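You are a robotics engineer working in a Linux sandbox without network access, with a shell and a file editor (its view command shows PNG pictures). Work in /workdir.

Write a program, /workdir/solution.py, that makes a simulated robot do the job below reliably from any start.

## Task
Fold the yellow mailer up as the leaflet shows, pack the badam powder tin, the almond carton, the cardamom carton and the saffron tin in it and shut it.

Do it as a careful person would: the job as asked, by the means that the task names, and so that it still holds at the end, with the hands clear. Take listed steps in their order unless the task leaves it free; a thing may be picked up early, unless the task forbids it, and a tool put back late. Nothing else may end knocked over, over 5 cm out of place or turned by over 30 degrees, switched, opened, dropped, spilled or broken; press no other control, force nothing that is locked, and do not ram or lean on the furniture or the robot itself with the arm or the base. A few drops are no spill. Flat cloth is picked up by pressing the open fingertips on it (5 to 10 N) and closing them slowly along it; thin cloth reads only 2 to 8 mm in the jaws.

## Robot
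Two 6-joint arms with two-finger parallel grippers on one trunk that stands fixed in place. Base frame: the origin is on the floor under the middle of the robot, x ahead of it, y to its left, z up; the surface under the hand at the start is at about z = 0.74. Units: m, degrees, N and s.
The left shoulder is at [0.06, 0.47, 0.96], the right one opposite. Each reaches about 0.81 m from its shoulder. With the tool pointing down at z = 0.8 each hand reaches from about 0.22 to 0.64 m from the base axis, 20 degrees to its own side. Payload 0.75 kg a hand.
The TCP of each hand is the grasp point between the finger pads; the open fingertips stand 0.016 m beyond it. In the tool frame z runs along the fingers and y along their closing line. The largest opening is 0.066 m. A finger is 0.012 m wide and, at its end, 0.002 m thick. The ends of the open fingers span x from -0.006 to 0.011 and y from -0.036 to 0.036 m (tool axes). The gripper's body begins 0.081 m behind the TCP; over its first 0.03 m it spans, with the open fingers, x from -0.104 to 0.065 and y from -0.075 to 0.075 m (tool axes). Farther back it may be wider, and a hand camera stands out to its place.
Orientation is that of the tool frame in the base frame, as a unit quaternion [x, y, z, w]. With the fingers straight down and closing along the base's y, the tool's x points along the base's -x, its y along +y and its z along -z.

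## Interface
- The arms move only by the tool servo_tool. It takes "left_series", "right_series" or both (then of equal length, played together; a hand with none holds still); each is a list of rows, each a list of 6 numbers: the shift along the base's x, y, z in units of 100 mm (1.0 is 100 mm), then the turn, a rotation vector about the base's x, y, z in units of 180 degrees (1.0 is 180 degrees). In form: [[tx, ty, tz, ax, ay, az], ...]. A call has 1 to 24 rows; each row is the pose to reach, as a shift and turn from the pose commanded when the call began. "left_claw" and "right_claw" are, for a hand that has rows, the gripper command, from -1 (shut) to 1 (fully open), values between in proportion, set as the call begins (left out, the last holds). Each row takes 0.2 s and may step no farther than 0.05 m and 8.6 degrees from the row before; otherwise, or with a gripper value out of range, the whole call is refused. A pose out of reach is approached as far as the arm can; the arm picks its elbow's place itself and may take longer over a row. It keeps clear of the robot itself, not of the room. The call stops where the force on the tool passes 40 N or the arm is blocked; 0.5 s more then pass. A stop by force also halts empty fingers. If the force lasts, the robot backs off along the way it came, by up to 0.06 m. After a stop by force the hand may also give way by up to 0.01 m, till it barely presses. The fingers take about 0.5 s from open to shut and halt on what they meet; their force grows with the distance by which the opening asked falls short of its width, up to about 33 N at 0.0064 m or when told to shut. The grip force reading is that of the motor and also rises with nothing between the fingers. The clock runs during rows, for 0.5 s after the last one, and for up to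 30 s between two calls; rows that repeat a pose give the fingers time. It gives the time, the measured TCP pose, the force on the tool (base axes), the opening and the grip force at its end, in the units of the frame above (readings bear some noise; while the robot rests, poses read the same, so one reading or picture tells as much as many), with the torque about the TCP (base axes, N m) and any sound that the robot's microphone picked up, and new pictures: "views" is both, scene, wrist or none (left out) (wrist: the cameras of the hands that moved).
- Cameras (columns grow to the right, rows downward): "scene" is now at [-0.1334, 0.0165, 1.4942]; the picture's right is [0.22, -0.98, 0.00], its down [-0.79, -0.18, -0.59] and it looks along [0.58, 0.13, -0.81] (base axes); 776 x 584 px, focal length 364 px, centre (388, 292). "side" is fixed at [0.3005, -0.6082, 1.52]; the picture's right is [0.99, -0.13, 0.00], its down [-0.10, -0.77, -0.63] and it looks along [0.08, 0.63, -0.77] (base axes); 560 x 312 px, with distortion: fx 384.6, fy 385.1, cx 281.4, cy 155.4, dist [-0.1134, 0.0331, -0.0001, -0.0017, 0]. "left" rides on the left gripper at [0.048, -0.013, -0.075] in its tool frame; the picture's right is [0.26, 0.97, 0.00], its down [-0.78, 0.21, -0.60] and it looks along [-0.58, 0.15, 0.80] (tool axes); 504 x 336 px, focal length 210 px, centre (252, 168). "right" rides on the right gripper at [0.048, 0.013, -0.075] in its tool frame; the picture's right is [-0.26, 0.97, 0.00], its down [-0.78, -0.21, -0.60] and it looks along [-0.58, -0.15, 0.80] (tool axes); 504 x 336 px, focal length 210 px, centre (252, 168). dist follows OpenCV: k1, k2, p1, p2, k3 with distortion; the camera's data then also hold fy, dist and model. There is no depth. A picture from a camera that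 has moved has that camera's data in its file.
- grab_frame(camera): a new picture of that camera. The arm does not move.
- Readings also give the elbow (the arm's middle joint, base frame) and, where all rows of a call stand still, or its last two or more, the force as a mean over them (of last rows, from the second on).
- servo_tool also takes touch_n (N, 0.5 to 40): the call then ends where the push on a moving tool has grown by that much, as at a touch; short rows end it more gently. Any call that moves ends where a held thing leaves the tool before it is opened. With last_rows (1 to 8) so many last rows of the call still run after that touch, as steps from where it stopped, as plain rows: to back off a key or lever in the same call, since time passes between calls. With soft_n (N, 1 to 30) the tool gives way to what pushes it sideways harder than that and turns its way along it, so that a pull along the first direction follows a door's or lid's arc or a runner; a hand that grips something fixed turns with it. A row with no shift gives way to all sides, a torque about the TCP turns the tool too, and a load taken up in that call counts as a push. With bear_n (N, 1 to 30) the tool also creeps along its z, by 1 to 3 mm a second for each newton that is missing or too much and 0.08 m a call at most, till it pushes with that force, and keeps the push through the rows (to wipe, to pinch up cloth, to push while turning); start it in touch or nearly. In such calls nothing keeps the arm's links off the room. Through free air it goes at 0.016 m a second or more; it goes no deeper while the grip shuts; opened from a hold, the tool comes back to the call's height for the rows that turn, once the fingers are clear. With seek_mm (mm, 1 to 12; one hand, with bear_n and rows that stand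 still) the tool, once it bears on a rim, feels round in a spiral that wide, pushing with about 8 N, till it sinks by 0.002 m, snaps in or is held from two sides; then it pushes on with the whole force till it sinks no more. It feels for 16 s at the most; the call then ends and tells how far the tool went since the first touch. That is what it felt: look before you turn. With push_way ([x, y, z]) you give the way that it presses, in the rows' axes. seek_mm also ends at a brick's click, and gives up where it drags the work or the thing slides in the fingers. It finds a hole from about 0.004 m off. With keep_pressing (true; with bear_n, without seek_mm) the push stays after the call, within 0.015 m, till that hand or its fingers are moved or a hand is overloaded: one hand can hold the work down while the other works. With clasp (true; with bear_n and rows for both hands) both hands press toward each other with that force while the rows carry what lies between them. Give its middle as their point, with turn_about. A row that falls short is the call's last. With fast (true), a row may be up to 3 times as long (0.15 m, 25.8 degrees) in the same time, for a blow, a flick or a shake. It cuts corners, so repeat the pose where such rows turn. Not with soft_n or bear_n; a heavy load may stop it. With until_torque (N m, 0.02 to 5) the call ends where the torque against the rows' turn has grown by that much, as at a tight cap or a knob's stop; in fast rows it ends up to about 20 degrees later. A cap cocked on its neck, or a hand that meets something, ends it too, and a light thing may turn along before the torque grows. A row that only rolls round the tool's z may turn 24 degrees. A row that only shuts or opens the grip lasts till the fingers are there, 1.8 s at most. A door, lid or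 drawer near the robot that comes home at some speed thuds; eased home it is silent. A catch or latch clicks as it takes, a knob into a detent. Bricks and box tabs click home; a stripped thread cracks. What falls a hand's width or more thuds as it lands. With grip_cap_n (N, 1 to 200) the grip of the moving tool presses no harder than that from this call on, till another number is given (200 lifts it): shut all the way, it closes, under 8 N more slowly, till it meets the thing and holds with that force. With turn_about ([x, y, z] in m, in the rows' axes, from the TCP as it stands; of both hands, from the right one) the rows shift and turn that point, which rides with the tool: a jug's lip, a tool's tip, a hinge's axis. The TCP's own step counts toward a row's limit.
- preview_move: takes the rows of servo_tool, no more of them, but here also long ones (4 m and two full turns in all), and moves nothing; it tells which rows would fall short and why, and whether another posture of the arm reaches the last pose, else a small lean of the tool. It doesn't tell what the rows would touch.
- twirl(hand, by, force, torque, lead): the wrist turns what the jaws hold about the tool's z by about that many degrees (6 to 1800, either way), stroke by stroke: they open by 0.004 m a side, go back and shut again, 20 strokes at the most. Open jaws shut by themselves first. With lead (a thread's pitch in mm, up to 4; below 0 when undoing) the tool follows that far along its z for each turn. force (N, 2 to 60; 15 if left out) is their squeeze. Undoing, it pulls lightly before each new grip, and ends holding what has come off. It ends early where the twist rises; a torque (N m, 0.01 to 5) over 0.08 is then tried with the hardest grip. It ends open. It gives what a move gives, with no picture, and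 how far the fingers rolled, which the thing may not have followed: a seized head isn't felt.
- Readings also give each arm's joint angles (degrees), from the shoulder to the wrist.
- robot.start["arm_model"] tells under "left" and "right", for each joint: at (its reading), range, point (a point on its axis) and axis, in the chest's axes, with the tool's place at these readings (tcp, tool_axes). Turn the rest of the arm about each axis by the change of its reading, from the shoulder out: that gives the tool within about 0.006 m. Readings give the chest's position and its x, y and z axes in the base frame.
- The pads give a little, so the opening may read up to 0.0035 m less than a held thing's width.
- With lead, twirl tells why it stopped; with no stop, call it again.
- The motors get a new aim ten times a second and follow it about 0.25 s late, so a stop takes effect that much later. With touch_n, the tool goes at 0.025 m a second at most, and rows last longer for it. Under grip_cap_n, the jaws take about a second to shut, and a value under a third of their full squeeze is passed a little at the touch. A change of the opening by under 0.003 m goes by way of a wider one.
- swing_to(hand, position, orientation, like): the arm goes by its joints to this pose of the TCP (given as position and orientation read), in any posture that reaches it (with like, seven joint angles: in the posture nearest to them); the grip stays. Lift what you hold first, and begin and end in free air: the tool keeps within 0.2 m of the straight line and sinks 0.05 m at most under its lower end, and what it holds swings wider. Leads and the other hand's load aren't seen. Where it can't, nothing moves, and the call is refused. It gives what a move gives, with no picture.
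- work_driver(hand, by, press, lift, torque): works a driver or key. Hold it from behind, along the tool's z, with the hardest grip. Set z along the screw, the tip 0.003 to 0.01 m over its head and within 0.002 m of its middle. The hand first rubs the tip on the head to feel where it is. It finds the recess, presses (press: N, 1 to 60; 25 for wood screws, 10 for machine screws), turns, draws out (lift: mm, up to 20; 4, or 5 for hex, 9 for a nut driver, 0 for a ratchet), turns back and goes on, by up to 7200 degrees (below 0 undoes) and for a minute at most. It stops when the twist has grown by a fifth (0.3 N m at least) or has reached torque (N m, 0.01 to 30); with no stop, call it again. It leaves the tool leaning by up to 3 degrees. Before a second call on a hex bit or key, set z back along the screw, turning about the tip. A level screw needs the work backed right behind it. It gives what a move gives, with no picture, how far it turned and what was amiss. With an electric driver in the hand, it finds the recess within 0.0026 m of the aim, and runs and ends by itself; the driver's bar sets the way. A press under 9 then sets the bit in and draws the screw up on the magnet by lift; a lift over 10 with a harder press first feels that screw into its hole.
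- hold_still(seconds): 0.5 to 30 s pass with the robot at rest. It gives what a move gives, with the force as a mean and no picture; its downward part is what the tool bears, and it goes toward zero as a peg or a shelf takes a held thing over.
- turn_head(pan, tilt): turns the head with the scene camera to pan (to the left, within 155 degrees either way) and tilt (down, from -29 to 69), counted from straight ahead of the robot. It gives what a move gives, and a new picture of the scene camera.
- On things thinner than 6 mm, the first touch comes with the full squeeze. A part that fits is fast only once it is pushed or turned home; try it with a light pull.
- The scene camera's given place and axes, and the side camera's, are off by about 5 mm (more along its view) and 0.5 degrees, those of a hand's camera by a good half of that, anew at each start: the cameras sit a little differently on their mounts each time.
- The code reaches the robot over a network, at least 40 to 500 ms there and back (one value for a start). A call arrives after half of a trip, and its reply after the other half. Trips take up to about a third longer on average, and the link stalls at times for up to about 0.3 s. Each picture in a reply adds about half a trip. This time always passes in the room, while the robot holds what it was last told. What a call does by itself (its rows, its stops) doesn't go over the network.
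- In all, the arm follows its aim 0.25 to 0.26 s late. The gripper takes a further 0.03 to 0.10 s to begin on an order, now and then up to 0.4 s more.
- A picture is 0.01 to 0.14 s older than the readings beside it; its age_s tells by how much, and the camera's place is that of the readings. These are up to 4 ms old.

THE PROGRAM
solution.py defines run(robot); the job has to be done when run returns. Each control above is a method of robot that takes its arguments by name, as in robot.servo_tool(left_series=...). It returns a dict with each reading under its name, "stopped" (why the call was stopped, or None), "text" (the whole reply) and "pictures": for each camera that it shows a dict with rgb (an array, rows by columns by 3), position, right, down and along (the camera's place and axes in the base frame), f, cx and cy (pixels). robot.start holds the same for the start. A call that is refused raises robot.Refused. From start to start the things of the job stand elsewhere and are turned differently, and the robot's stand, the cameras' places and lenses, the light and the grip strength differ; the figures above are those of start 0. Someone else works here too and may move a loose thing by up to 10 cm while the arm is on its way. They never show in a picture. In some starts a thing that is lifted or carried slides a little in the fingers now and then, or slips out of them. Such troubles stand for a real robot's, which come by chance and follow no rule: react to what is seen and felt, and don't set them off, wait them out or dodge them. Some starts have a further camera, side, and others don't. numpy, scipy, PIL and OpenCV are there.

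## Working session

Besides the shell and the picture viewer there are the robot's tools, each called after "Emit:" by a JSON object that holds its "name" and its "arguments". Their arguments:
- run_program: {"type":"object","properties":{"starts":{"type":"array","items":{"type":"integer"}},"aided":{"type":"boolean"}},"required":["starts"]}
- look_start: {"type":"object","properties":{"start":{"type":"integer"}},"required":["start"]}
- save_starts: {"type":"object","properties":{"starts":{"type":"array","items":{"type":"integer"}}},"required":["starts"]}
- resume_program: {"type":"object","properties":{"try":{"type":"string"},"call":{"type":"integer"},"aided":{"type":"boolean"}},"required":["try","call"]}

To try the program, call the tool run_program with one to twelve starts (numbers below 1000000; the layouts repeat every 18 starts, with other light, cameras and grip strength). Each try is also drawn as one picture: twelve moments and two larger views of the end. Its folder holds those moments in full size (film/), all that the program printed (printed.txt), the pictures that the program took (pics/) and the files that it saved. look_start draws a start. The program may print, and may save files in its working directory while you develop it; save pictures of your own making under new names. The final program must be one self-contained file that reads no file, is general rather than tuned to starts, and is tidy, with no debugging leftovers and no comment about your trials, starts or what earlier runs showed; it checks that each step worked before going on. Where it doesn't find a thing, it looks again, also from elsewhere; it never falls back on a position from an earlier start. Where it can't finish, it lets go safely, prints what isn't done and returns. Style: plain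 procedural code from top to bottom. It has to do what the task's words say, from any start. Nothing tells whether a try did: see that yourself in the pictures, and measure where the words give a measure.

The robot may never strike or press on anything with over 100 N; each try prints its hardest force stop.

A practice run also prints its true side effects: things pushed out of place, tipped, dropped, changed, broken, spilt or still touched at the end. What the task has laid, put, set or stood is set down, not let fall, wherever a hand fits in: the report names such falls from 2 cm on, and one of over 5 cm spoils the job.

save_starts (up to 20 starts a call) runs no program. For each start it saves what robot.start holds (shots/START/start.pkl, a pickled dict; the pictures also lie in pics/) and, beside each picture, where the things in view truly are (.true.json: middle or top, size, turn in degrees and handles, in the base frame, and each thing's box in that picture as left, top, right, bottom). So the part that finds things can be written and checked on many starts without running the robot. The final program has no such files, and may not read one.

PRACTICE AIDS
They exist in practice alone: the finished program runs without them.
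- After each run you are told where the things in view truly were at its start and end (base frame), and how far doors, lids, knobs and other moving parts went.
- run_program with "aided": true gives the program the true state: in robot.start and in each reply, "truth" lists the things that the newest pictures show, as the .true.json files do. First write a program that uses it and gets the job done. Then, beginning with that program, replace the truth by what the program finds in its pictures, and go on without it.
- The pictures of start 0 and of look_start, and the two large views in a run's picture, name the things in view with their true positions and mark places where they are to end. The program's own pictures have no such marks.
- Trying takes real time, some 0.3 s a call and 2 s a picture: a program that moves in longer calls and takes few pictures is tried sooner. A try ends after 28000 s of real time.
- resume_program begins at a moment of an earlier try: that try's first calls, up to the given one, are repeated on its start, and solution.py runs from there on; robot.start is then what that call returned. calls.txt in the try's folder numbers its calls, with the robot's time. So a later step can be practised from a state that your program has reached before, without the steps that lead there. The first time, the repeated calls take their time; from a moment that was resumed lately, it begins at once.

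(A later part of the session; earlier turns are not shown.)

```bash
cd /workdir && cat src/a_arm.py src/b_card.py
```

```text
import re
from contextlib import suppress

import cv2
import numpy as np
from scipy.optimize import least_squares
from scipy.spatial.transform import Rotation

SIDE = {'left': 1, 'right': -1}
OTHER = {'left': 'right', 'right': 'left'}
TABLE = 740.0
UPPER_ARM, FOREARM, HAND = np.array([59.6, 0, 300]), 300.0, 199.8
JOINT_STIFFNESS = np.array([130, 125, 200, 60, 60, 20])
SAG = np.array([[0, 0.0032, 0, 0, 0, 0], [0, 0.00267, 0.00137, 0, 0, 0], [0, 0.184, 0.094, 0.49, 0.27, 0]])
TIP = np.array([2.5, 0, 16])
UP, PUSH = np.eye(7)[[2, 6]]
DOWN = np.diag([-1.0, 1, -1])
arm = {'left': {}, 'right': {}}
now = {}


class Failed(Exception):
    pass


def turn(vector):
    return cv2.Rodrigues(np.radians(np.asarray(vector, float)))[0]


def rx(a):
    return turn([a, 0, 0])


def ry(a):
    return turn([0, a, 0])


def rz(a):
    return turn([0, 0, a])


def turn_vector(R):
    return np.degrees(Rotation.from_matrix(R).as_rotvec())


def wrapped(angle, period=360):
    return (angle + period / 2) % period - period / 2


def forward(hand, q):
    """TCP place and axes at the six joint angles, with each joint's point and axis."""
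    s = SIDE[hand]
    shoulder = np.array([60, 470 * s, 960])
    R0 = rz(-s * q[0])
    R1 = R0 @ ry(q[1])
    R2 = R1 @ ry(q[2] - 90)
    R3 = R2 @ rx(-s * q[3])
    R = R3 @ ry(q[4]) @ rx(-s * q[5]) @ ry(90)
    elbow = shoulder + R1 @ UPPER_ARM
    wrist = elbow + FOREARM * R2[:, 0]
    points = np.array([shoulder, shoulder, elbow, wrist, wrist, wrist])
    axes = np.array([[0, 0, -s], R0[:, 1], R0[:, 1], -s * R2[:, 0], R3[:, 1], -s * R[:, 2]])
    return wrist + HAND * R[:, 2], R, points, axes


def inverse(hand, p, R):
    """Joint angles for a TCP pose, or None beyond the arm's reach."""
    s = SIDE[hand]
    w = p - HAND * R[:, 2] - [60, 470 * s, 960]
    d, upper = np.linalg.norm(w), np.linalg.norm(UPPER_ARM)
    if d > upper + FOREARM - 1:
        return None
    heading = np.degrees(np.arctan2(w[1], w[0]))
    rise = np.degrees(np.arcsin(w[2] / d))
    a = np.degrees(np.arccos((upper ** 2 + d * d - FOREARM ** 2) / (2 * upper * d)))
    b = np.degrees(np.arccos((FOREARM ** 2 + d * d - upper ** 2) / (2 * FOREARM * d)))
    lift = 90 - rise - a - np.degrees(np.arctan2(UPPER_ARM[0], UPPER_ARM[2]))
    rest = (rz(heading) @ ry(b - rise)).T @ R @ ry(-90)
    roll, pitch, spin = Rotation.from_matrix(rest).as_euler('XYX', degrees=True)
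    return np.array([-s * heading, lift, 90 + b - rise - lift, -s * roll, pitch, -s * spin])


def sag_and_friction(hand, q, push=0):
    """Degrees by which each joint gives under the arm's weight and a downward push, and by which it sticks."""
    p, R, points, axes = forward(hand, q)
    levers = np.array([points[2] - points[1], points[3] - points[2], R[:, 2]])
    sag = (np.cross(levers, [0, 0, -1]) @ axes.T * SAG).sum(0)
    give = np.degrees(np.cross(axes, p + R @ TIP - points)[:, 2] / 1000 * push / JOINT_STIFFNESS)
    return sag + give, [0.15, 0.36, 0.37, 0.07, 0.19, 0.17] + np.array([0, 0.55, 0.1, 0.45, 0, 0]) * abs(sag)


def true_tool(hand, q, errors=None):
    """Where the TCP really is at these joint readings."""
    errors = arm[hand]['errors'] if errors is None else errors
    p, R = forward(hand, q + errors[:6])[:2]
    return p + errors[6:9], R


def axes_of(pose):
    """A pose is the fingertips' x, y, z, the lean of the fingers along x and y, the yaw and the downward push."""
    return turn([pose[4], -pose[3], 0]) @ rz(pose[5]) @ DOWN


def joints_for(hand, pose):
    R, errors = axes_of(pose), arm[hand]['errors']
    q = inverse(hand, pose[:3] - R @ TIP - errors[6:9], R)
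    if q is None:
        return None
    q = q - errors[:6]
    return q if max(abs(q[3]), abs(q[5])) < 173 and 3 < q[4] < 125 and q[1] < 70 else None


def read_joints(hand):
    reply = now['reply']
    R = Rotation.from_quat(reply[hand + '_orientation']).as_matrix()
    q = np.delete(reply[hand + '_joint angles'], 2)
    fine = inverse(hand, 1000 * np.array(reply[hand + '_position']), R)
    return fine if fine is not None and abs(fine - q).max() < 0.5 else q


def pose_of(tip, R, near_yaw):
    z = R[:, 2]
    lean = z[:2] / max(np.hypot(*z[:2]), 1e-9) * np.degrees(np.arccos(min(-z[2], 1)))
    level = turn([lean[1], -lean[0], 0]).T @ R @ DOWN
    return np.r_[tip, lean, near_yaw + wrapped(np.degrees(np.arctan2(level[1, 0], level[0, 0])) - near_yaw), 0]


def read_pose(hand):
    p, R = true_tool(hand, read_joints(hand))
    return pose_of(p + R @ TIP, R, arm[hand]['pose'][5])


def opening(hand):
    return 1000 * now['reply'][hand + '_gripper_width']


def holding_command(hand):
    """About what the robot commands to keep an arm where it stopped."""
    q = read_joints(hand)
    arm[hand]['synced'] = False
    return forward(hand, q - sag_and_friction(hand, q)[0])[:2]


def take_over(hand):
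    """Carry on from where the arm is."""
    arm[hand].update(pose=read_pose(hand), q=read_joints(hand), sent=holding_command(hand))


def sync(hand):
    """In free air, command an arm to where it is, so that the pose that rows count from is known again."""
    if not arm[hand]['synced']:
        reply, q = now['reply'], read_joints(hand)
        ask('swing_to', hand=hand, position=reply[hand + '_position'], orientation=reply[hand + '_orientation'], like=reply[hand + '_joint angles'])
        arm[hand].update(sent=forward(hand, q)[:2], synced=True)


def rows_through(paths, step, swing):
    """Commands that take the hands through their waypoints together, with sag and friction made up for."""
    rows = {hand: [] for hand in paths}
    for i in range(1, max(map(len, paths.values()))):
        legs = {hand: path[[min(i - 1, len(path) - 1), min(i, len(path) - 1)]] for hand, path in paths.items()}
        n = max(max(np.linalg.norm((b - a)[:3]) / step, np.linalg.norm((b - a)[3:]) / swing) for a, b in legs.values())
        for hand, (a, b) in legs.items():
            for pose in np.linspace(a, b, int(n) + 2)[1:]:
                q = joints_for(hand, pose)
                if q is None:
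                    raise Failed(f'the {hand} hand cannot reach {pose.round()}')
                last = rows[hand][-1] if rows[hand] else arm[hand]
                play = np.clip(last['play'] + (q - last['q']) / 0.15, -1, 1)
                sag, friction = sag_and_friction(hand, q, pose[6])
                rows[hand].append(dict(pose=pose, q=q, play=play, sent=forward(hand, q - sag + friction * play)[:2]))
                (p0, R0), (p1, R1) = last['sent'], rows[hand][-1]['sent']
                if np.linalg.norm(p1 - p0) > 49 or np.linalg.norm(turn_vector(R1 @ R0.T)) > 8.4:
                    return rows_through(paths, 0.8 * step, 0.8 * swing)
    return rows


def series(hand, rows):
    p0, R0 = arm[hand]['sent']
    return [np.r_[(row['sent'][0] - p0) / 100, turn_vector(row['sent'][1] @ R0.T) / 180].tolist() for row in rows]


def move(paths, step=30, swing=6, dwell=0, grip=None, squeeze=200, views=None):
    """Take the hands through their waypoints; grip maps a hand to its opening in mm."""
    rows = rows_through({hand: np.vstack([arm[hand]['pose'], path]) for hand, path in paths.items()}, step, swing)
    rows = {hand: mine + mine[-1:] * dwell for hand, mine in rows.items()}
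    done, count = 0, len(next(iter(rows.values())))
    while done < count:
        end = min(done + 24, count)
        call = dict(views=views) if views and end == count else {}
        for hand in rows:
            call[hand + '_series'] = series(hand, rows[hand][done:end])
            if grip and hand in grip:
                call.update({hand + '_claw': float(np.clip(grip[hand] / 33 - 1, -1, 1)), 'grip_cap_n': squeeze})
        reply = ask('servo_tool', **call)
        for hand in rows:
            arm[hand].update(rows[hand][end - 1])
        released = re.search(r'row (\d+).*left the tool', reply['stopped'] or '')
        if released:
            end = done + max(int(released[1]) - 2, 0)
            for hand in SIDE:
                rows.setdefault(hand, [{key: arm[hand][key] for key in ('pose', 'q', 'play', 'sent')}] * count)
                arm[hand]['sent'] = holding_command(hand)
        elif reply['stopped'] or any('out of reach' in key for key in reply):
            for hand in SIDE if reply['stopped'] else rows:
                take_over(hand)
            raise Failed(reply['stopped'] or 'a pose was out of reach')
        done = end


def ask(control, **arguments):
    try:
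        reply = getattr(now['robot'], control)(**arguments)
    except now['robot'].Refused as refusal:
        raise Failed(str(refusal))
    if 'clock' in reply:
        now['reply'] = reply
    now['pictures'].update(reply.get('pictures') or {})
    now['clicks'] += str(reply.get('heard')).count('click')
    return reply


def begin(robot):
    now.update({'robot': robot, 'reply': robot.start, 'clicks': 0, 'pictures': {}, 'gains': {}, 'head error': np.zeros(6)})
    for hand in SIDE:
        arm[hand].update(errors=np.zeros(15), play=np.zeros(6), pose=np.zeros(7), loaded=False)
        take_over(hand)
        sync(hand)


def turned(hand, pose):
    """The hand's present pose with the yaw of the given one."""
    return np.r_[arm[hand]['pose'][:5], pose[5], 0]


def press(poses, force=10):
    """Hold the card down with shut fingers."""
    move({hand: [turned(hand, pose), drawn_back(pose, 45) + 35 * UP, pose + 10 * UP] for hand, pose in poses.items()}, grip=dict.fromkeys(poses, 0))
    move({hand: [pose, pose + force * PUSH] for hand, pose in poses.items()}, step=4, swing=2.5)


def rise(hands, height, **options):
    poses = {hand: arm[hand]['pose'] * (1 - PUSH) for hand in hands}
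    move({hand: [pose, pose + UP * max(TABLE + height - pose[2], 0)] for hand, pose in poses.items()}, **options)
    for hand in hands:
        sync(hand)


def drawn_back(pose, distance):
    return pose - np.r_[distance * axes_of(pose)[:, 2], 0, 0, 0, 0]


def let_go(hand, distance=70, width=50):
    pose = arm[hand]['pose'] * (1 - PUSH)
    if arm[hand]['pose'][6]:
        move({hand: pose})
    move({hand: pose}, grip={hand: width})
    move({hand: drawn_back(pose, distance)})


def panel_table():
    """Each panel's parent, a point of its crease, the way it extends from there, and its outline on the flat blank."""
    def both_halves(half):
        return half + [(u, -v) for u, v in half[::-1]]

    ear = [(70, 104.8), (70, 166.2), (111, 166.2), (124, 142.5), (126.7, 104.8)]
    tabbed = [(-62.8, 178.1), (-60, 238.3), (-47, 238.3), (-46, 241), (-24, 241), (-23, 238.3)]
    panels = {
        'base': (None, (0, 0), (1, 0), both_halves([(-66.5, 108.2), (66.5, 108.2)])),
        'front wall': ('base', (-66.5, 0), (-1, 0), both_halves([(-119, 3), (-123, 8), (-129, 11), (-129, 104.8), (-66.5, 104.8)])),
        'back wall': ('base', (66.5, 0), (1, 0), both_halves([(66.5, 104.8), (129.1, 104.8)])),
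        'lid': ('back wall', (129.1, 0), (1, 0), both_halves([(129.1, 96.8), (259.1, 96.8)])),
        'tuck flap': ('lid', (259.1, 0), (1, 0), both_halves([(259.1, 92), (295, 92), (305, 89.2), (312.2, 82), (315, 72)]))}
    for side, s in SIDE.items():
        for name, parent, outline in (
                ('front ear', 'front wall', [(-u, v) for u, v in ear[::-1]]),
                ('back ear', 'back wall', ear),
                ('lid wing', 'lid', [(132, 96.8), (133.3, 105), (141, 117.7), (160, 134.3), (186, 150), (233.5, 150), (252, 96.8)]),
                ('outer wall', 'base', [(-66.5, 108.2), (-66.5, 171.3), (66.5, 171.3), (66.5, 108.2)]),
                ('wall top', side + ' outer wall', [(-62.8, 171.3), (-62.8, 178.1), (62.8, 178.1), (62.8, 171.3)]),
                ('inner wall', side + ' wall top', tabbed + [(-u, v) for u, v in tabbed[::-1]])):
            panels[f'{side} {name}'] = (parent, (0, s * outline[0][1]), (0, s), [(u, s * v) for u, v in outline[::s]])
    return panels


def rim_of(outline):
    """Points along an outline's longer edges, each on the lower face, on the upper face and a step further along."""
    corners, rim = np.c_[outline, np.zeros(len(outline))], []
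    for a, b in zip(corners, np.roll(corners, -1, 0)):
        length = np.linalg.norm(b - a)
        n = int(length / 5) if length > 7.2 else 0
        rim += [a + (i + 0.5) / n * (b - a) + [[0, 0, 0], [0, 0, CARD], (b - a) / length] for i in range(n)]
    return np.array(rim)


CARD = 2.8
PANELS = panel_table()
RIMS = {name: rim_of(panel[3]) for name, panel in PANELS.items()}
CUT_EDGES = {name: rim[(rim[:, 0, :2] - PANELS[name][1]) @ PANELS[name][2] > 1] for name, rim in RIMS.items() if name.endswith(('ear', 'wing', 'flap', 'front wall', 'inner wall'))}
FACES = {name: np.array([[(u, v, w) for u, v in panel[3]] for w in (0, CARD)]) for name, panel in PANELS.items()}
box = dict.fromkeys(['x', 'y', 'yaw', *PANELS], 0.0)
locked = set()


def at(u, v, w, lean_u=0, lean_v=0, yaw=0):
    """A pose given in the mailer's frame: u runs from the base's middle toward the lid, v to the left, w up."""
    R = rz(box['yaw'])
    return np.r_[R @ [u, v, w] + [box['x'], box['y'], TABLE], R[:2, :2] @ [lean_u, lean_v], yaw + box['yaw'], 0]


def on(hand, u, v, w, lean_u=0, lean_v=0, yaw=0):
    """A pose in the mailer's frame as written for the left side, mirrored for the right."""
    s = SIDE[hand]
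    return at(u, s * v, w, lean_u, s * lean_v, s * yaw)


def in_box(point):
    return (point[..., :3] - [box['x'], box['y'], TABLE]) @ rz(box['yaw'])


def panel_frames(state):
    """The turn and shift that take each panel from the flat blank to its place, given the mailer's place and folds."""
    frames = {'base': (rz(state.get('yaw', 0)), np.array([state['x'], state['y'], TABLE]) if 'x' in state else np.zeros(3))}
    for name, (parent, crease, outward, outline) in list(PANELS.items())[1:]:
        R, t = frames[parent]
        bent = R @ turn(state.get(name, 0) * np.array([outward[1], -outward[0], 0]))
        frames[name] = bent, t + (R - bent) @ [*crease, CARD / 2]
    return frames


def placed(points, state):
    frames = panel_frames(state)
    return {name: mine @ frames[name][0].T + frames[name][1] for name, mine in points.items()}


def spot(name, point, angles):
    return placed({name: np.asarray(point)}, angles)[name]
```

```bash
cd /workdir && cat src/c_see.py
```

```text
ERROR_SPREAD = np.array([1.2, 0.5, 0.5, 3.5, 3.5, 3.5, 16, 12, 2, 3, 3, 4, 0.3, 0.3, 0.3])
TABLE_COLOUR = np.array([65, 88, 80])
PLACE = ['x', 'y', 'yaw']
NEAR, MIDWAY, FAR = (338, 0, 0), (360, 0, 0), (435, 0, 0)
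HEAD_TILT = 54


def shifted(camera, change):
    return dict(camera, p=camera['p'] + change[:3], R=turn(change[3:]) @ camera['R'])


def mounted(camera, errors):
    p, R = true_tool(camera['name'], camera['q'], errors)
    return dict(camera, p=p + R @ (camera['mount'][0] + errors[9:12]), R=R @ turn(errors[12:]) @ camera['mount'][1])


def project(camera, points):
    d = (points - camera['p']) @ camera['R']
    return d[..., :2] / np.maximum(d[..., 2:], 5) * camera['f'] + camera['centre']


def sample(image, pixels):
    pixels = np.asarray(pixels, np.float32)
    return cv2.remap(image, pixels[..., 0], pixels[..., 1], cv2.INTER_LINEAR)


def level_grid(x, y, height):
    return np.dstack(np.meshgrid(x, y, TABLE + height, indexing='ij'))


def view_of(name):
    """The newest picture of a camera, its colours balanced on the table, with the camera's corrected place."""
    picture = now['pictures'][name]
    camera = dict(name=name, f=picture['f'], centre=np.array([picture['cx'], picture['cy']]) - 0.5,
                  p=1000 * np.array(picture['position']), R=np.array([picture['right'], picture['down'], picture['along']]).T)
    if name in SIDE:
        q = read_joints(name)
        p, R = forward(name, q)[:2]
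        camera = mounted(dict(camera, q=q, mount=((camera['p'] - p) @ R, R.T @ camera['R'])), arm[name]['errors'])
    else:
        camera = shifted(camera, now['head error'])
    rgb = picture['rgb'].astype(np.float32)
    if name not in now['gains']:
        seen = sample(rgb[:180] if name in SIDE else rgb, project(camera, level_grid(np.arange(220, 660, 8), np.arange(-390, 290, 8), 0)))
        table = seen[(seen[..., 1] > 1.05 * seen[..., 0]) & (seen[..., 2] > 0.7 * seen[..., 1]) & (seen[..., 1] > 40)]
        if len(table) > 200:
            now['gains'][name] = np.float32(TABLE_COLOUR / np.median(table, 0))
    rgb *= now['gains'].get(name, 1)
    (r, g, b), light = cv2.split(rgb), rgb.sum(2) + 20
    yellow = cv2.GaussianBlur((np.minimum(r, 2.5 * g - 1.1 * r) - b) / light, (0, 0), 0.7)
    green = cv2.GaussianBlur((g - r) / light, (0, 0), 1)
    bare = (yellow < 0.1) & ((green > 0.04) | (light > 270))
    return dict(camera, rgb=rgb, green=green, warm=r - b, card=np.float32(yellow > 0.2) - bare)


def silhouette(camera, state, shrink=1):
    mask = np.zeros(camera['card'][::shrink, ::shrink].shape, np.uint8)
    for corners in placed(FACES, state).values():
        pixels = np.int32(16 / shrink * project(camera, corners.reshape(-1, 3)))
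        cv2.fillConvexPoly(mask, cv2.convexHull(pixels), 1, shift=4)
    return mask


def normals(rim):
    across = (rim[:, 2] - rim[:, 0])[:, ::-1] * [1, -1]
    return across / (np.linalg.norm(across, axis=1, keepdims=True) + 1e-9)


def match_edges(camera, state, reach):
    """Points of the mailer's outline by panel, where its edge is seen near each, and the outline's normals there."""
    pixels = project(camera, np.vstack(list(placed(RIMS, state).values())))
    mask = np.float32(silhouette(camera, state))
    normal = normals(pixels)
    across = ((pixels[:, 1] - pixels[:, 0]) * normal).sum(1)
    beside = sample(mask, pixels[:, :2].mean(1)[:, None] + (normal * (abs(across)[:, None] / 2 + 2.5))[:, None] * [[-1], [1]])
    outward = np.round(beside[:, 0] - beside[:, 1])
    normal *= outward[:, None]
    outer = np.arange(len(pixels)), np.int32(across * outward > 0)
    k = np.arange(-reach - 3, reach + 3.1, 0.5)
    line = pixels[outer][:, None] + normal[:, None] * k[:, None]
    card, level = sample(camera['card'], line), sample(camera['warm'], line)
    fall = level[:, 4:-8] - level[:, 8:-4]
    score = fall * (card[:, :-12] > 0.5) * (card[:, 12:] < -0.5)
    weight = np.maximum(fall, 0) ** 2 * (abs(np.arange(fall.shape[1]) - score.argmax(1)[:, None]) <= 4)
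    found = pixels[outer] + normal * ((weight * k[6:-6]).sum(1) / (weight.sum(1) + 1e-9))[:, None]
    good = score.max(1) > 4
    flat, owner = np.vstack(list(RIMS.values()))[outer], np.repeat(list(RIMS), [len(rim) for rim in RIMS.values()])
    return {name: flat[good & (owner == name)] for name in RIMS}, found[good], normal[good]


def edge_misfit(camera, state, matches):
    points, found, normal = matches
    return ((project(camera, np.vstack(list(placed(points, state).values()))) - found) * normal).sum(1)


def fit_camera(camera, reaches, stiffness):
    """The shift and turn of a camera that put the mailer's outline on the edges seen, and how well they do."""
    change = np.zeros(6)
    for reach in reaches:
        matches = match_edges(shifted(camera, change), box, reach)
        hold = np.maximum(stiffness, np.repeat([reach / 10 if reach > 10 else 0, 0], 3))
        fit = least_squares(lambda x: np.r_[edge_misfit(shifted(camera, x), box, matches), x * hold], change, loss='cauchy', f_scale=reach / 6)
        change = fit.x
    return change, fit.jac.T @ fit.jac, abs(fit.fun[:-6]) < 0.7


def fit_arm(hand, sightings):
    """The joint offsets, shift of the arm and error of the camera's mount that explain the sightings."""
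    def misfit(errors):
        parts = [errors / ERROR_SPREAD]
        for seen, weight in sightings:
            model = mounted(seen, errors)
            parts.append(weight @ np.r_[model['p'] - seen['p'], turn_vector(model['R'] @ seen['R'].T)])
        return np.concatenate(parts)

    arm[hand]['errors'] = least_squares(misfit, arm[hand]['errors'], loss='soft_l1', x_scale=ERROR_SPREAD).x


def fit_mailer(cameras, reaches=(8, 5, 3, 3), folds=()):
    """Fit the mailer's place and these folds to its outline; gives the share of the outline that is explained."""
    names = PLACE + list(folds)
    first = np.array([box[name] for name in names])
    hold = np.r_[0.01, 0.01, 0.01, np.full(len(folds), 0.3)]

    def misfit(values):
        state = dict(box, **dict(zip(names, values)))
        return np.concatenate([(values - first) * hold] + [edge_misfit(camera, state, mine) for camera, mine in zip(cameras, matches)])

    for reach in reaches:
        matches = [match_edges(camera, box, reach) for camera in cameras]
        fit = least_squares(misfit, [box[name] for name in names], loss='cauchy', f_scale=reach / 5, max_nfev=8)
        box.update(zip(names, fit.x))
    return (abs(fit.fun[len(names):]) < 1).sum() / max(len(fit.fun) - len(names), 80)


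def scan_fold(cameras, name, reach):
    for changes in (np.arange(-reach, reach + 1, 3), (-1, 0, 1)):
        box[name] += max(changes, key=lambda change: agreement(cameras, {**box, name: box[name] + change}) - 0.05 * abs(change))


def blank_lies_still():
    camera, before = view_of('scene'), dict(box)
    if fit_mailer([camera]) > 0.6 and max(abs(box[key] - before[key]) for key in PLACE) < 1.5:
        box.update(before)
    elif not find_mailer(camera, before['yaw'] + np.arange(-45, 46, 3)):
        box.update(before)
    return box == before


def calibrate():
    """Learn each arm's true geometry from how its camera sees the flat blank."""
    stations = [(350, 200, 110, 0, 0, -90), (350, 150, 70, 0, 0, -45), (300, 125, 70, 0, 0, 0), (350, 140, 70, 25, 10, 0), (400, 120, 70, 0, 0, 70),
                (400, 110, 60, -20, -35, 0), (440, 110, 70, -12, -45, -90), (480, 130, 70, -20, -20, -90), (440, 140, 70, 0, 0, -135),
                (420, 120, 70, 0, -15, -180), (340, 150, 60, 20, 5, -90)]
    sightings = {hand: [] for hand in SIDE}
    for count, (x, y, height, lean_x, lean_y, yaw) in enumerate(2 * stations, 1):
        move({hand: [x, s * y + box['y'] / 2, TABLE + height, lean_x, s * lean_y, s * yaw, 0] for hand, s in SIDE.items()}, dwell=1, views='both')
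        for hand in SIDE if blank_lies_still() else ():
            camera = view_of(hand)
            change, information, close = fit_camera(camera, (40, 30, 20, 12, 8, 5, 4, 4), 0.05)
            if close.sum() > 40 and close.mean() > 0.6:
                spread = np.linalg.inv(information) + np.diag(np.repeat([0.3, 0.05], 3) ** 2)
                sightings[hand].append((shifted(camera, change), np.linalg.cholesky(np.linalg.inv(spread)).T))
                fit_arm(hand, sightings[hand])
        if count >= len(stations) and min(map(len, sightings.values())) >= 7:
            say([len(mine) for mine in sightings.values()])
            return
    raise Failed('the hand cameras do not see the blank well enough')


def looking(hand):
    return on(hand, -10, 215, 140, 0, -14, -90)


def three_views():
    move({hand: [np.r_[looking(hand)[:5], arm[hand]['pose'][5], 0], looking(hand)] for hand in SIDE}, dwell=1, views='both', grip=dict.fromkeys(SIDE, 66))
    return [view_of(name) for name in ('scene', *SIDE)]


def look(expected=None):
    """Measure the mailer's place and folds with all three cameras; the folds expected to have changed are searched widely."""
    measure(three_views(), expected or {})
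    seen(now['quality'])


def coverage(cameras, state):
    """How well the pictures show card where this state has card."""
    return sum(camera['card'][::2, ::2][silhouette(camera, state, 2) > 0].sum() for camera in cameras)


def darkness(camera, state, edges):
    """How much darker than the card beside them these cut edges look, where they are in sight against card."""
    pixels = project(camera, edges)
    line = pixels[:, :2].mean(1)[:, None] + normals(pixels)[:, None] * [[-3], [0], [3]]
    red, on_card = np.log(sample(camera['rgb'], line)[..., 0] + 20), (sample(camera['card'], line)[:, ::2] > 0.5).all(1)
    return np.minimum(red.max(1) - red[:, 1], 0.4)[on_card & in_sight(camera, state, edges[:, :2].mean(1))]


def loose(name):
    """Whether a fold is worth measuring: not locked, not too narrow and not hidden inside."""
    parent = PANELS[name][0]
    hidden = parent.endswith(('lid', 'top')) and box[parent] > 72
    return not (name in locked or name.endswith('top') or hidden)


def measure(cameras, expected):
    before = dict(box)
    box.update(expected)
    if fit_mailer(cameras[:1], (16, 8, 4)) < 0.5 and not find_mailer(cameras[0], before['yaw'] + np.arange(-45, 46, 3)):
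        box.update({key: before[key] for key in PLACE})
    fit_mailer(cameras, (10, 5))
    stages = [{name: before[name] + share * (angle - before[name]) for name, angle in expected.items()} for share in np.linspace(0, 1.2, 37)]
    box.update(max(stages, key=lambda stage: agreement(cameras, {**box, **stage})))
    for name in filter(loose, expected):
        scan_fold(cameras, name, 39)
    now['quality'] = fit_mailer(cameras, (10, 6, 4, 3), [name for name in PANELS if box[name] and loose(name)])
    for name, panel in PANELS.items():
        if name.endswith('ear') and box[panel[0]] > 60 and loose(name):
            scan_fold(cameras, name, 15)


def find_mailer(camera, yaws):
    """Search the table for the mailer's shape, as it is folded now."""
    x, y = np.arange(100, 660, 4), np.arange(-560, 560, 4)
    card, around = sample(camera['card'], project(camera, level_grid(x, y, CARD))), np.arange(-336, 337, 4)
    best, guess = 0, dict(box)
    for yaw in yaws:
        shape = sample(np.float32(silhouette(camera, dict(guess, yaw=yaw))), project(camera, level_grid(around + guess['x'], around + guess['y'], CARD)))
        score = cv2.filter2D(card, -1, shape / shape.sum(), borderType=cv2.BORDER_CONSTANT)
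        if score.max() > best:
            best, (i, j) = score.max(), np.unravel_index(score.argmax(), score.shape)
            box.update(x=x[i], y=y[j], yaw=yaw)
    return fit_mailer([camera]) > 0.6


def in_sight(camera, state, points):
    """Which of these points no panel hides from the camera."""
    seen = np.ones(len(points), bool)
    for name, (R, t) in panel_frames(state).items():
        eye, mine, corners = (camera['p'] - t) @ R - [0, 0, CARD / 2], (points - t) @ R - [0, 0, CARD / 2], FACES[name][0, :, :2]
        through = (mine + (eye - mine) * mine[:, 2:] / (mine[:, 2:] - eye[2] + 1e-9))[:, :2]
        seen &= ~((mine[:, 2] * np.sign(eye[2]) < -2) & ((through > corners.min(0)) & (through < corners.max(0))).all(1))
    return seen


def agreement(cameras, state):
    edges = np.vstack(list(placed(CUT_EDGES, state).values()))
    return 0.015 * coverage(cameras, state) + sum((darkness(camera, state, edges) - 0.1).sum() for camera in cameras)
```

```bash
cd /workdir && cat src/d_goods.py
```

```text
GOODS = {
    'almond carton': dict(size=(75, 46, 20), label=(68, 39), tint=(1, 0, -1), place=(4, 44)),
    'cardamom carton': dict(size=(62, 40, 18), label=(56, 34), tint=(-1, 3, -2), place=(4, -47)),
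    'badam powder tin': dict(size=(56, 56, 26), label=(42, 42), tint=(0, -1, 1), place=(26, -3)),
    'saffron tin': dict(size=(38, 38, 17), label=(28, 28), tint=(1, -1.5, 0.5), place=(-28, -3))}
places = {}
packed = set()


def outside(size, yaw, offsets):
    """How far outside of a round or square-cornered thing these offsets from its middle lie."""
    if size[0] == size[1]:
        return np.hypot(offsets[..., 0], offsets[..., 1]) - size[0] / 2
    return (abs(offsets[..., :2] @ rz(yaw)[:2, :2]) - np.array(size[:2]) / 2).max(-1)


def search_good(camera, name, middle, reach, cell, floor=0):
    """The x, y and yaw within reach at which a good's white label shows in its coloured rim, or None."""
    good, patch = GOODS[name], level_grid(*[np.arange(-48, 48.1, cell)] * 2, 0)
    grid = level_grid(*(c + np.arange(-r - 50, r + 50.1, cell) for c, r in zip(middle, reach)), floor + good['size'][2])
    rgb = sample(camera['rgb'], project(camera, grid))
    white = np.log(rgb.min(2) + 25)
    tint = (rgb / (rgb.sum(2, keepdims=True) + 20) - TABLE_COLOUR / TABLE_COLOUR.sum()) @ good['tint']
    best = (-1,)
    for yaw in range(0, 180 if good['size'][0] > good['size'][1] else 1, int(2 * cell)):
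        inner, outer = (np.maximum(2.5 - abs(outside(good['label'], yaw, patch) - band), 0) for band in (-2.5, 2.5))
        contrast = cv2.filter2D(white, -1, inner / inner.sum() - outer / outer.sum())
        rim = cv2.filter2D(tint, -1, outer / outer.sum())
        score = np.maximum(contrast, 0) * np.clip(rim, 0.01, 0.16)
        k = np.unravel_index(score.argmax(), score.shape)
        if score[k] > best[0]:
            best = score[k], grid[k], yaw, rim[k], inner, outer
    score, top, yaw, rim, inner, outer = best
    white = np.log(sample(camera['rgb'], project(camera, patch * [1, 1, 0] + top)).min(2) + 25)
    sector = np.round(np.arctan2(patch[..., 1], patch[..., 0]) * 6 / np.pi) % 12
    contrasts = sorted(np.average(white, weights=inner * (sector == i)) - np.average(white, weights=outer * (sector == i)) for i in range(12))
    now['match'] = contrasts[0], contrasts[2], contrasts[6], rim
    return np.r_[top[:2], yaw] if contrasts[2] > 0.2 and rim > 0.05 else None


def survey():
    """Find the unpacked goods with the head camera, moving the hands and the head if one is not seen."""
    names = [name for name in GOODS if name not in packed]
    for pan, x, y in ((0, 340, 420), (15, 300, 340), (-15, 400, 460), (0, 300, 450)):
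        move({hand: [[x, s * y, 950, 0, 0, yaw, 0] for yaw in (np.clip(arm[hand]['pose'][5], -140, 140), 0)] for hand, s in SIDE.items()}, grip=dict.fromkeys(SIDE, 66))
        ask('turn_head', pan=pan, tilt=HEAD_TILT)
        places.update({name: search_good(view_of('scene'), name, (430, -50), (200, 430), 2) for name in names})
        names = [name for name in names if places[name] is None]
        if not names and not pan:
            return
    raise Failed(f'the {names[0]} was not found')


def gripping(x, y, yaw, tilt, height):
    """The pose that holds a thing level with its foot at this height, the fingers tilted toward the camera's side."""
    return np.r_[x, y, TABLE + 7 + height, -tilt * rz(yaw)[:2, 0], yaw, 0]


def obstacles(but):
    """Points on the robot's plate, the leaflet, the mailer's raised panels and the other goods."""
    across = np.arange(-500, 500, 10)
    points = [level_grid([130, 150, 170], across, 93), level_grid([675], across, 20), level_grid([690], across, 100)]
    points += [rim[rim[..., 2] > TABLE + 8] for rim in placed(RIMS, box).values()]
    for name, (x, y, yaw) in places.items():
        top = level_grid(*[np.arange(-44, 45, 4)] * 2, GOODS[name]['size'][2])
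        if name != but:
            points.append(top[outside(GOODS[name]['size'], yaw, top) < 1] + [x, y, 0])
    return np.vstack([mine.reshape(-1, 3) for mine in points])


def room(hand, pose, points):
    """The margin that the open hand has in this pose, to these points and to the limits of the arm."""
    q = joints_for(hand, pose)
    if q is None:
        return -99
    x, y, back = ((points - pose[:3]) @ axes_of(pose) * [1, 1, -1]).T
    flare = np.clip(back, 0, 68) * 0.41
    parts = [(abs(x) - 5 - flare, abs(y) - 35 - flare, -back, back - 91), (abs(x) - 29, abs(y) - 82, 87 - back, back - 220),
             (abs(x - 45) - 26, abs(y) - 39, 77 - back, back - 116), (abs(x + 70) - 43, abs(y) - 25, 100 - back, back - 153)]
    return min(min(np.max(part, 0).min() for part in parts), q[2] - 24, q[4] - 10, 170 - abs(q[5]))


def grips(hand, name, tilts):
    """The ways to pick a good up, as margin, yaw and tilt, the best first."""
    (x, y, yaw), size, points = places[name], GOODS[name]['size'], obstacles(name)
    yaws = [a for a in yaw + np.arange(-540, 541, 180 if size[0] > size[1] else 15) if -230 < a * SIDE[hand] < 170]
    ways = [(min(room(hand, drawn_back(gripping(x, y, a, tilt, 0), back), points) for back in (0, 70)), a, tilt) for a in yaws for tilt in tilts
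            if abs(a - np.degrees(np.arctan2(y - 470 * SIDE[hand], x - 60))) < 172]
    return sorted((way for way in ways if way[0] > 0), key=lambda way: -min(way[0], 10) + way[2] / 10 + abs(way[1] + 120 * SIDE[hand]) / 100)


def check_held(hand, name):
    arm[hand]['loaded'] = opening(hand) > 10
    if abs(opening(hand) - GOODS[name]['size'][1] + 1) > 4:
        raise Failed(f'the {name} is not in the hand')


def pick(hand, name, yaw, tilt):
    """Look at a good from close by till it is seen to lie still, then grip and lift it."""
    hover = drawn_back(gripping(*places[name][:2], yaw, tilt, 0), 70)
    move({hand: [turned(hand, hover), hover + 25 * UP, hover]}, grip={hand: 66}, dwell=1, views='wrist')
    for tolerance in (15, 2.5):
        place = search_good(view_of(hand), name, places[name][:2], (8, 8), 1)
        sighted(name, place)
        if place is None:
            raise Failed(f'the {name} is gone')
        change = place - places[name]
        if np.hypot(*change[:2]) > tolerance or abs(wrapped(change[2], 180)) > 15:
            raise Failed(f'the {name} has moved')
        places[name], yaw = place, yaw + wrapped(change[2], 180)
        grip = gripping(*place[:2], yaw, tilt, 0)
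        move({hand: drawn_back(grip, 40)} if tolerance > 5 else {hand: grip}, step=6, views='wrist' if tolerance > 5 else None)
    move({hand: grip}, grip={hand: 0}, squeeze=20, dwell=3)
    say('picked', hand)
    check_held(hand, name)
    move({hand: grip + 38 * UP}, step=15)
    check_held(hand, name)
    return yaw


def set_down(hand, name, pose):
    check_held(hand, name)
    move({hand: pose + 25 * UP}, step=12)
    move({hand: pose}, step=5)
    say('set', hand)
    move({hand: pose}, grip={hand: GOODS[name]['size'][1] + 7})
    arm[hand]['loaded'] = False
    move({hand: pose + 88 * UP}, step=15)


def free_room(camera, name):
    """A grid over the table with each point's distance from the table's edges, the other goods and the room that folding needs."""
    grid = level_grid(np.arange(180, 670, 4), np.arange(-520, 520, 4), 0)
    x, y = grid[..., 0], grid[..., 1]
    green = np.mean(sample(camera['green'], project(camera, grid))[15:-5] > 0.05, 0) > 0.55
    free = np.uint8((y > y[0, green].min() - 14) & (y < y[0, green].max() + 14) & (x > 180) & (x < 665))
    for near, far, half in ((180, 510, 243), (400, 470, 290), (510, 680, 195)):
        free[(x >= near) & (x <= far) & (abs(y) < half)] = 0
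    for place in np.linspace([box[key] for key in PLACE], NEAR, 8):
        for corners in placed(FACES, dict(zip(PLACE, place))).values():
            cv2.fillPoly(free, [np.int32((corners[0] - grid[0, 0])[:, 1::-1] / 4 + 0.5)], 0)
    return grid, 4 * cv2.distanceTransform(free, cv2.DIST_L2, 5)


def margins(grid, free, size, yaw):
    return cv2.erode(free, np.uint8(outside(size, yaw, level_grid(*[np.arange(-48, 49, 4)] * 2, 0)) < 0), borderValue=0)


def in_the_way(name):
    grid, free = free_room(view_of('scene'), name)
    i, j = np.int32((places[name][:2] - grid[0, 0, :2]) / 4 + 0.5)
    return margins(grid, free, GOODS[name]['size'], places[name][2])[i, j] < 4


def put_aside(name):
    """Move a good to the best free spot outside of the room that folding needs."""
    size, (x, y, lying) = GOODS[name]['size'], places[name]
    hand, points = 'left' if y > 0 else 'right', obstacles(name)
    grid, free = free_room(view_of('scene'), name)
    spots = []
    for end in (0, 45, 90, 135) if size[0] > size[1] else (0,):
        margin = margins(grid, free, size, end)
        reach = np.hypot(grid[..., 0] - 60, grid[..., 1] - 470 * SIDE[hand])
        cost = np.hypot(grid[..., 0] - x, grid[..., 1] - y) / 40 + np.maximum(abs(reach - 420) - 110, 0) / 8 - np.minimum(margin, 24)
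        spots += [(c, *point[:2], end) for c, point in zip(cost[margin >= 8], grid[margin >= 8])]
    ways = grips(hand, name, (0, 15, 27, 36))
    for cost, x, y, end in sorted(spots) if ways else ():
        if outside(size, end, points - [x, y, 0]).min() < 22:
            continue
        for margin, yaw, tilt in ways[:4]:
            goal = gripping(x, y, yaw + wrapped(end - lying, 180), tilt, 0)
            if room(hand, goal, points) > 5 and abs(goal[5] - np.degrees(np.arctan2(y - 470 * SIDE[hand], x - 60))) < 172:
                pick(hand, name, yaw, tilt)
                move({hand: goal + 38 * UP})
                return set_down(hand, name, goal)
    raise Failed(f'there is no way to put the {name} aside')


def pack(name):
    (u, v), width = GOODS[name]['place'], GOODS[name]['size'][1]
    hand, tilt = 'left' if places[name][1] > 0 else 'right', 0.55 * (u + 23)
    ways = grips(hand, name, [tilt])
    if not ways:
        return put_aside(name)
    first, last = pick(hand, name, *ways[0][1:]), box['yaw'] - 180 * SIDE[hand]
    wide, goal = on(hand, -50, 290, 0)[:2], gripping(*at(u, v, 0)[:2], last, tilt, CARD)
    clear_of_lid = on(hand, in_box(places[name])[0], 290, 0)[:2] if places[name][0] > wide[0] else wide
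    move({hand: [gripping(*clear_of_lid, first, tilt, 38), gripping(*wide, first, tilt, 38), gripping(*wide, last, tilt, 38)]})
    check_held(hand, name)
    move({hand: gripping(*on(hand, u, 175, 0)[:2], last, tilt, 82)})
    move({hand: goal + 79 * UP}, step=20)
    set_down(hand, name, goal)
    if abs(v) > 30:
        start, end = (at(u, np.sign(v) * side, 11, tilt, 0, -180 * SIDE[hand]) for side in (abs(v) - width / 2 - 16, 75 - width))
        move({hand: start + 40 * UP}, grip={hand: 0})
        move({hand: [start, end]}, step=5)
        move({hand: [start, start + 85 * UP]}, step=15)


def look_inside():
    """Measure the mailer anew and see, from both sides and from above, which goods lie in it."""
    look()
    beside = [view_of(hand) for hand in SIDE]
    move({'left': on('left', -25, 90, 135, 0, 0, -90)}, dwell=1, views='wrist')
    for camera in (view_of('left'), *beside):
        for name in GOODS.keys() - packed:
            place = search_good(camera, name, (box['x'], box['y']), (20, 45), 1.5, CARD)
            if place is not None and (abs(in_box(place)[:2]) < [55, 90]).all():
                sighted(name, place)
                places[name] = place
                packed.add(name)
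```

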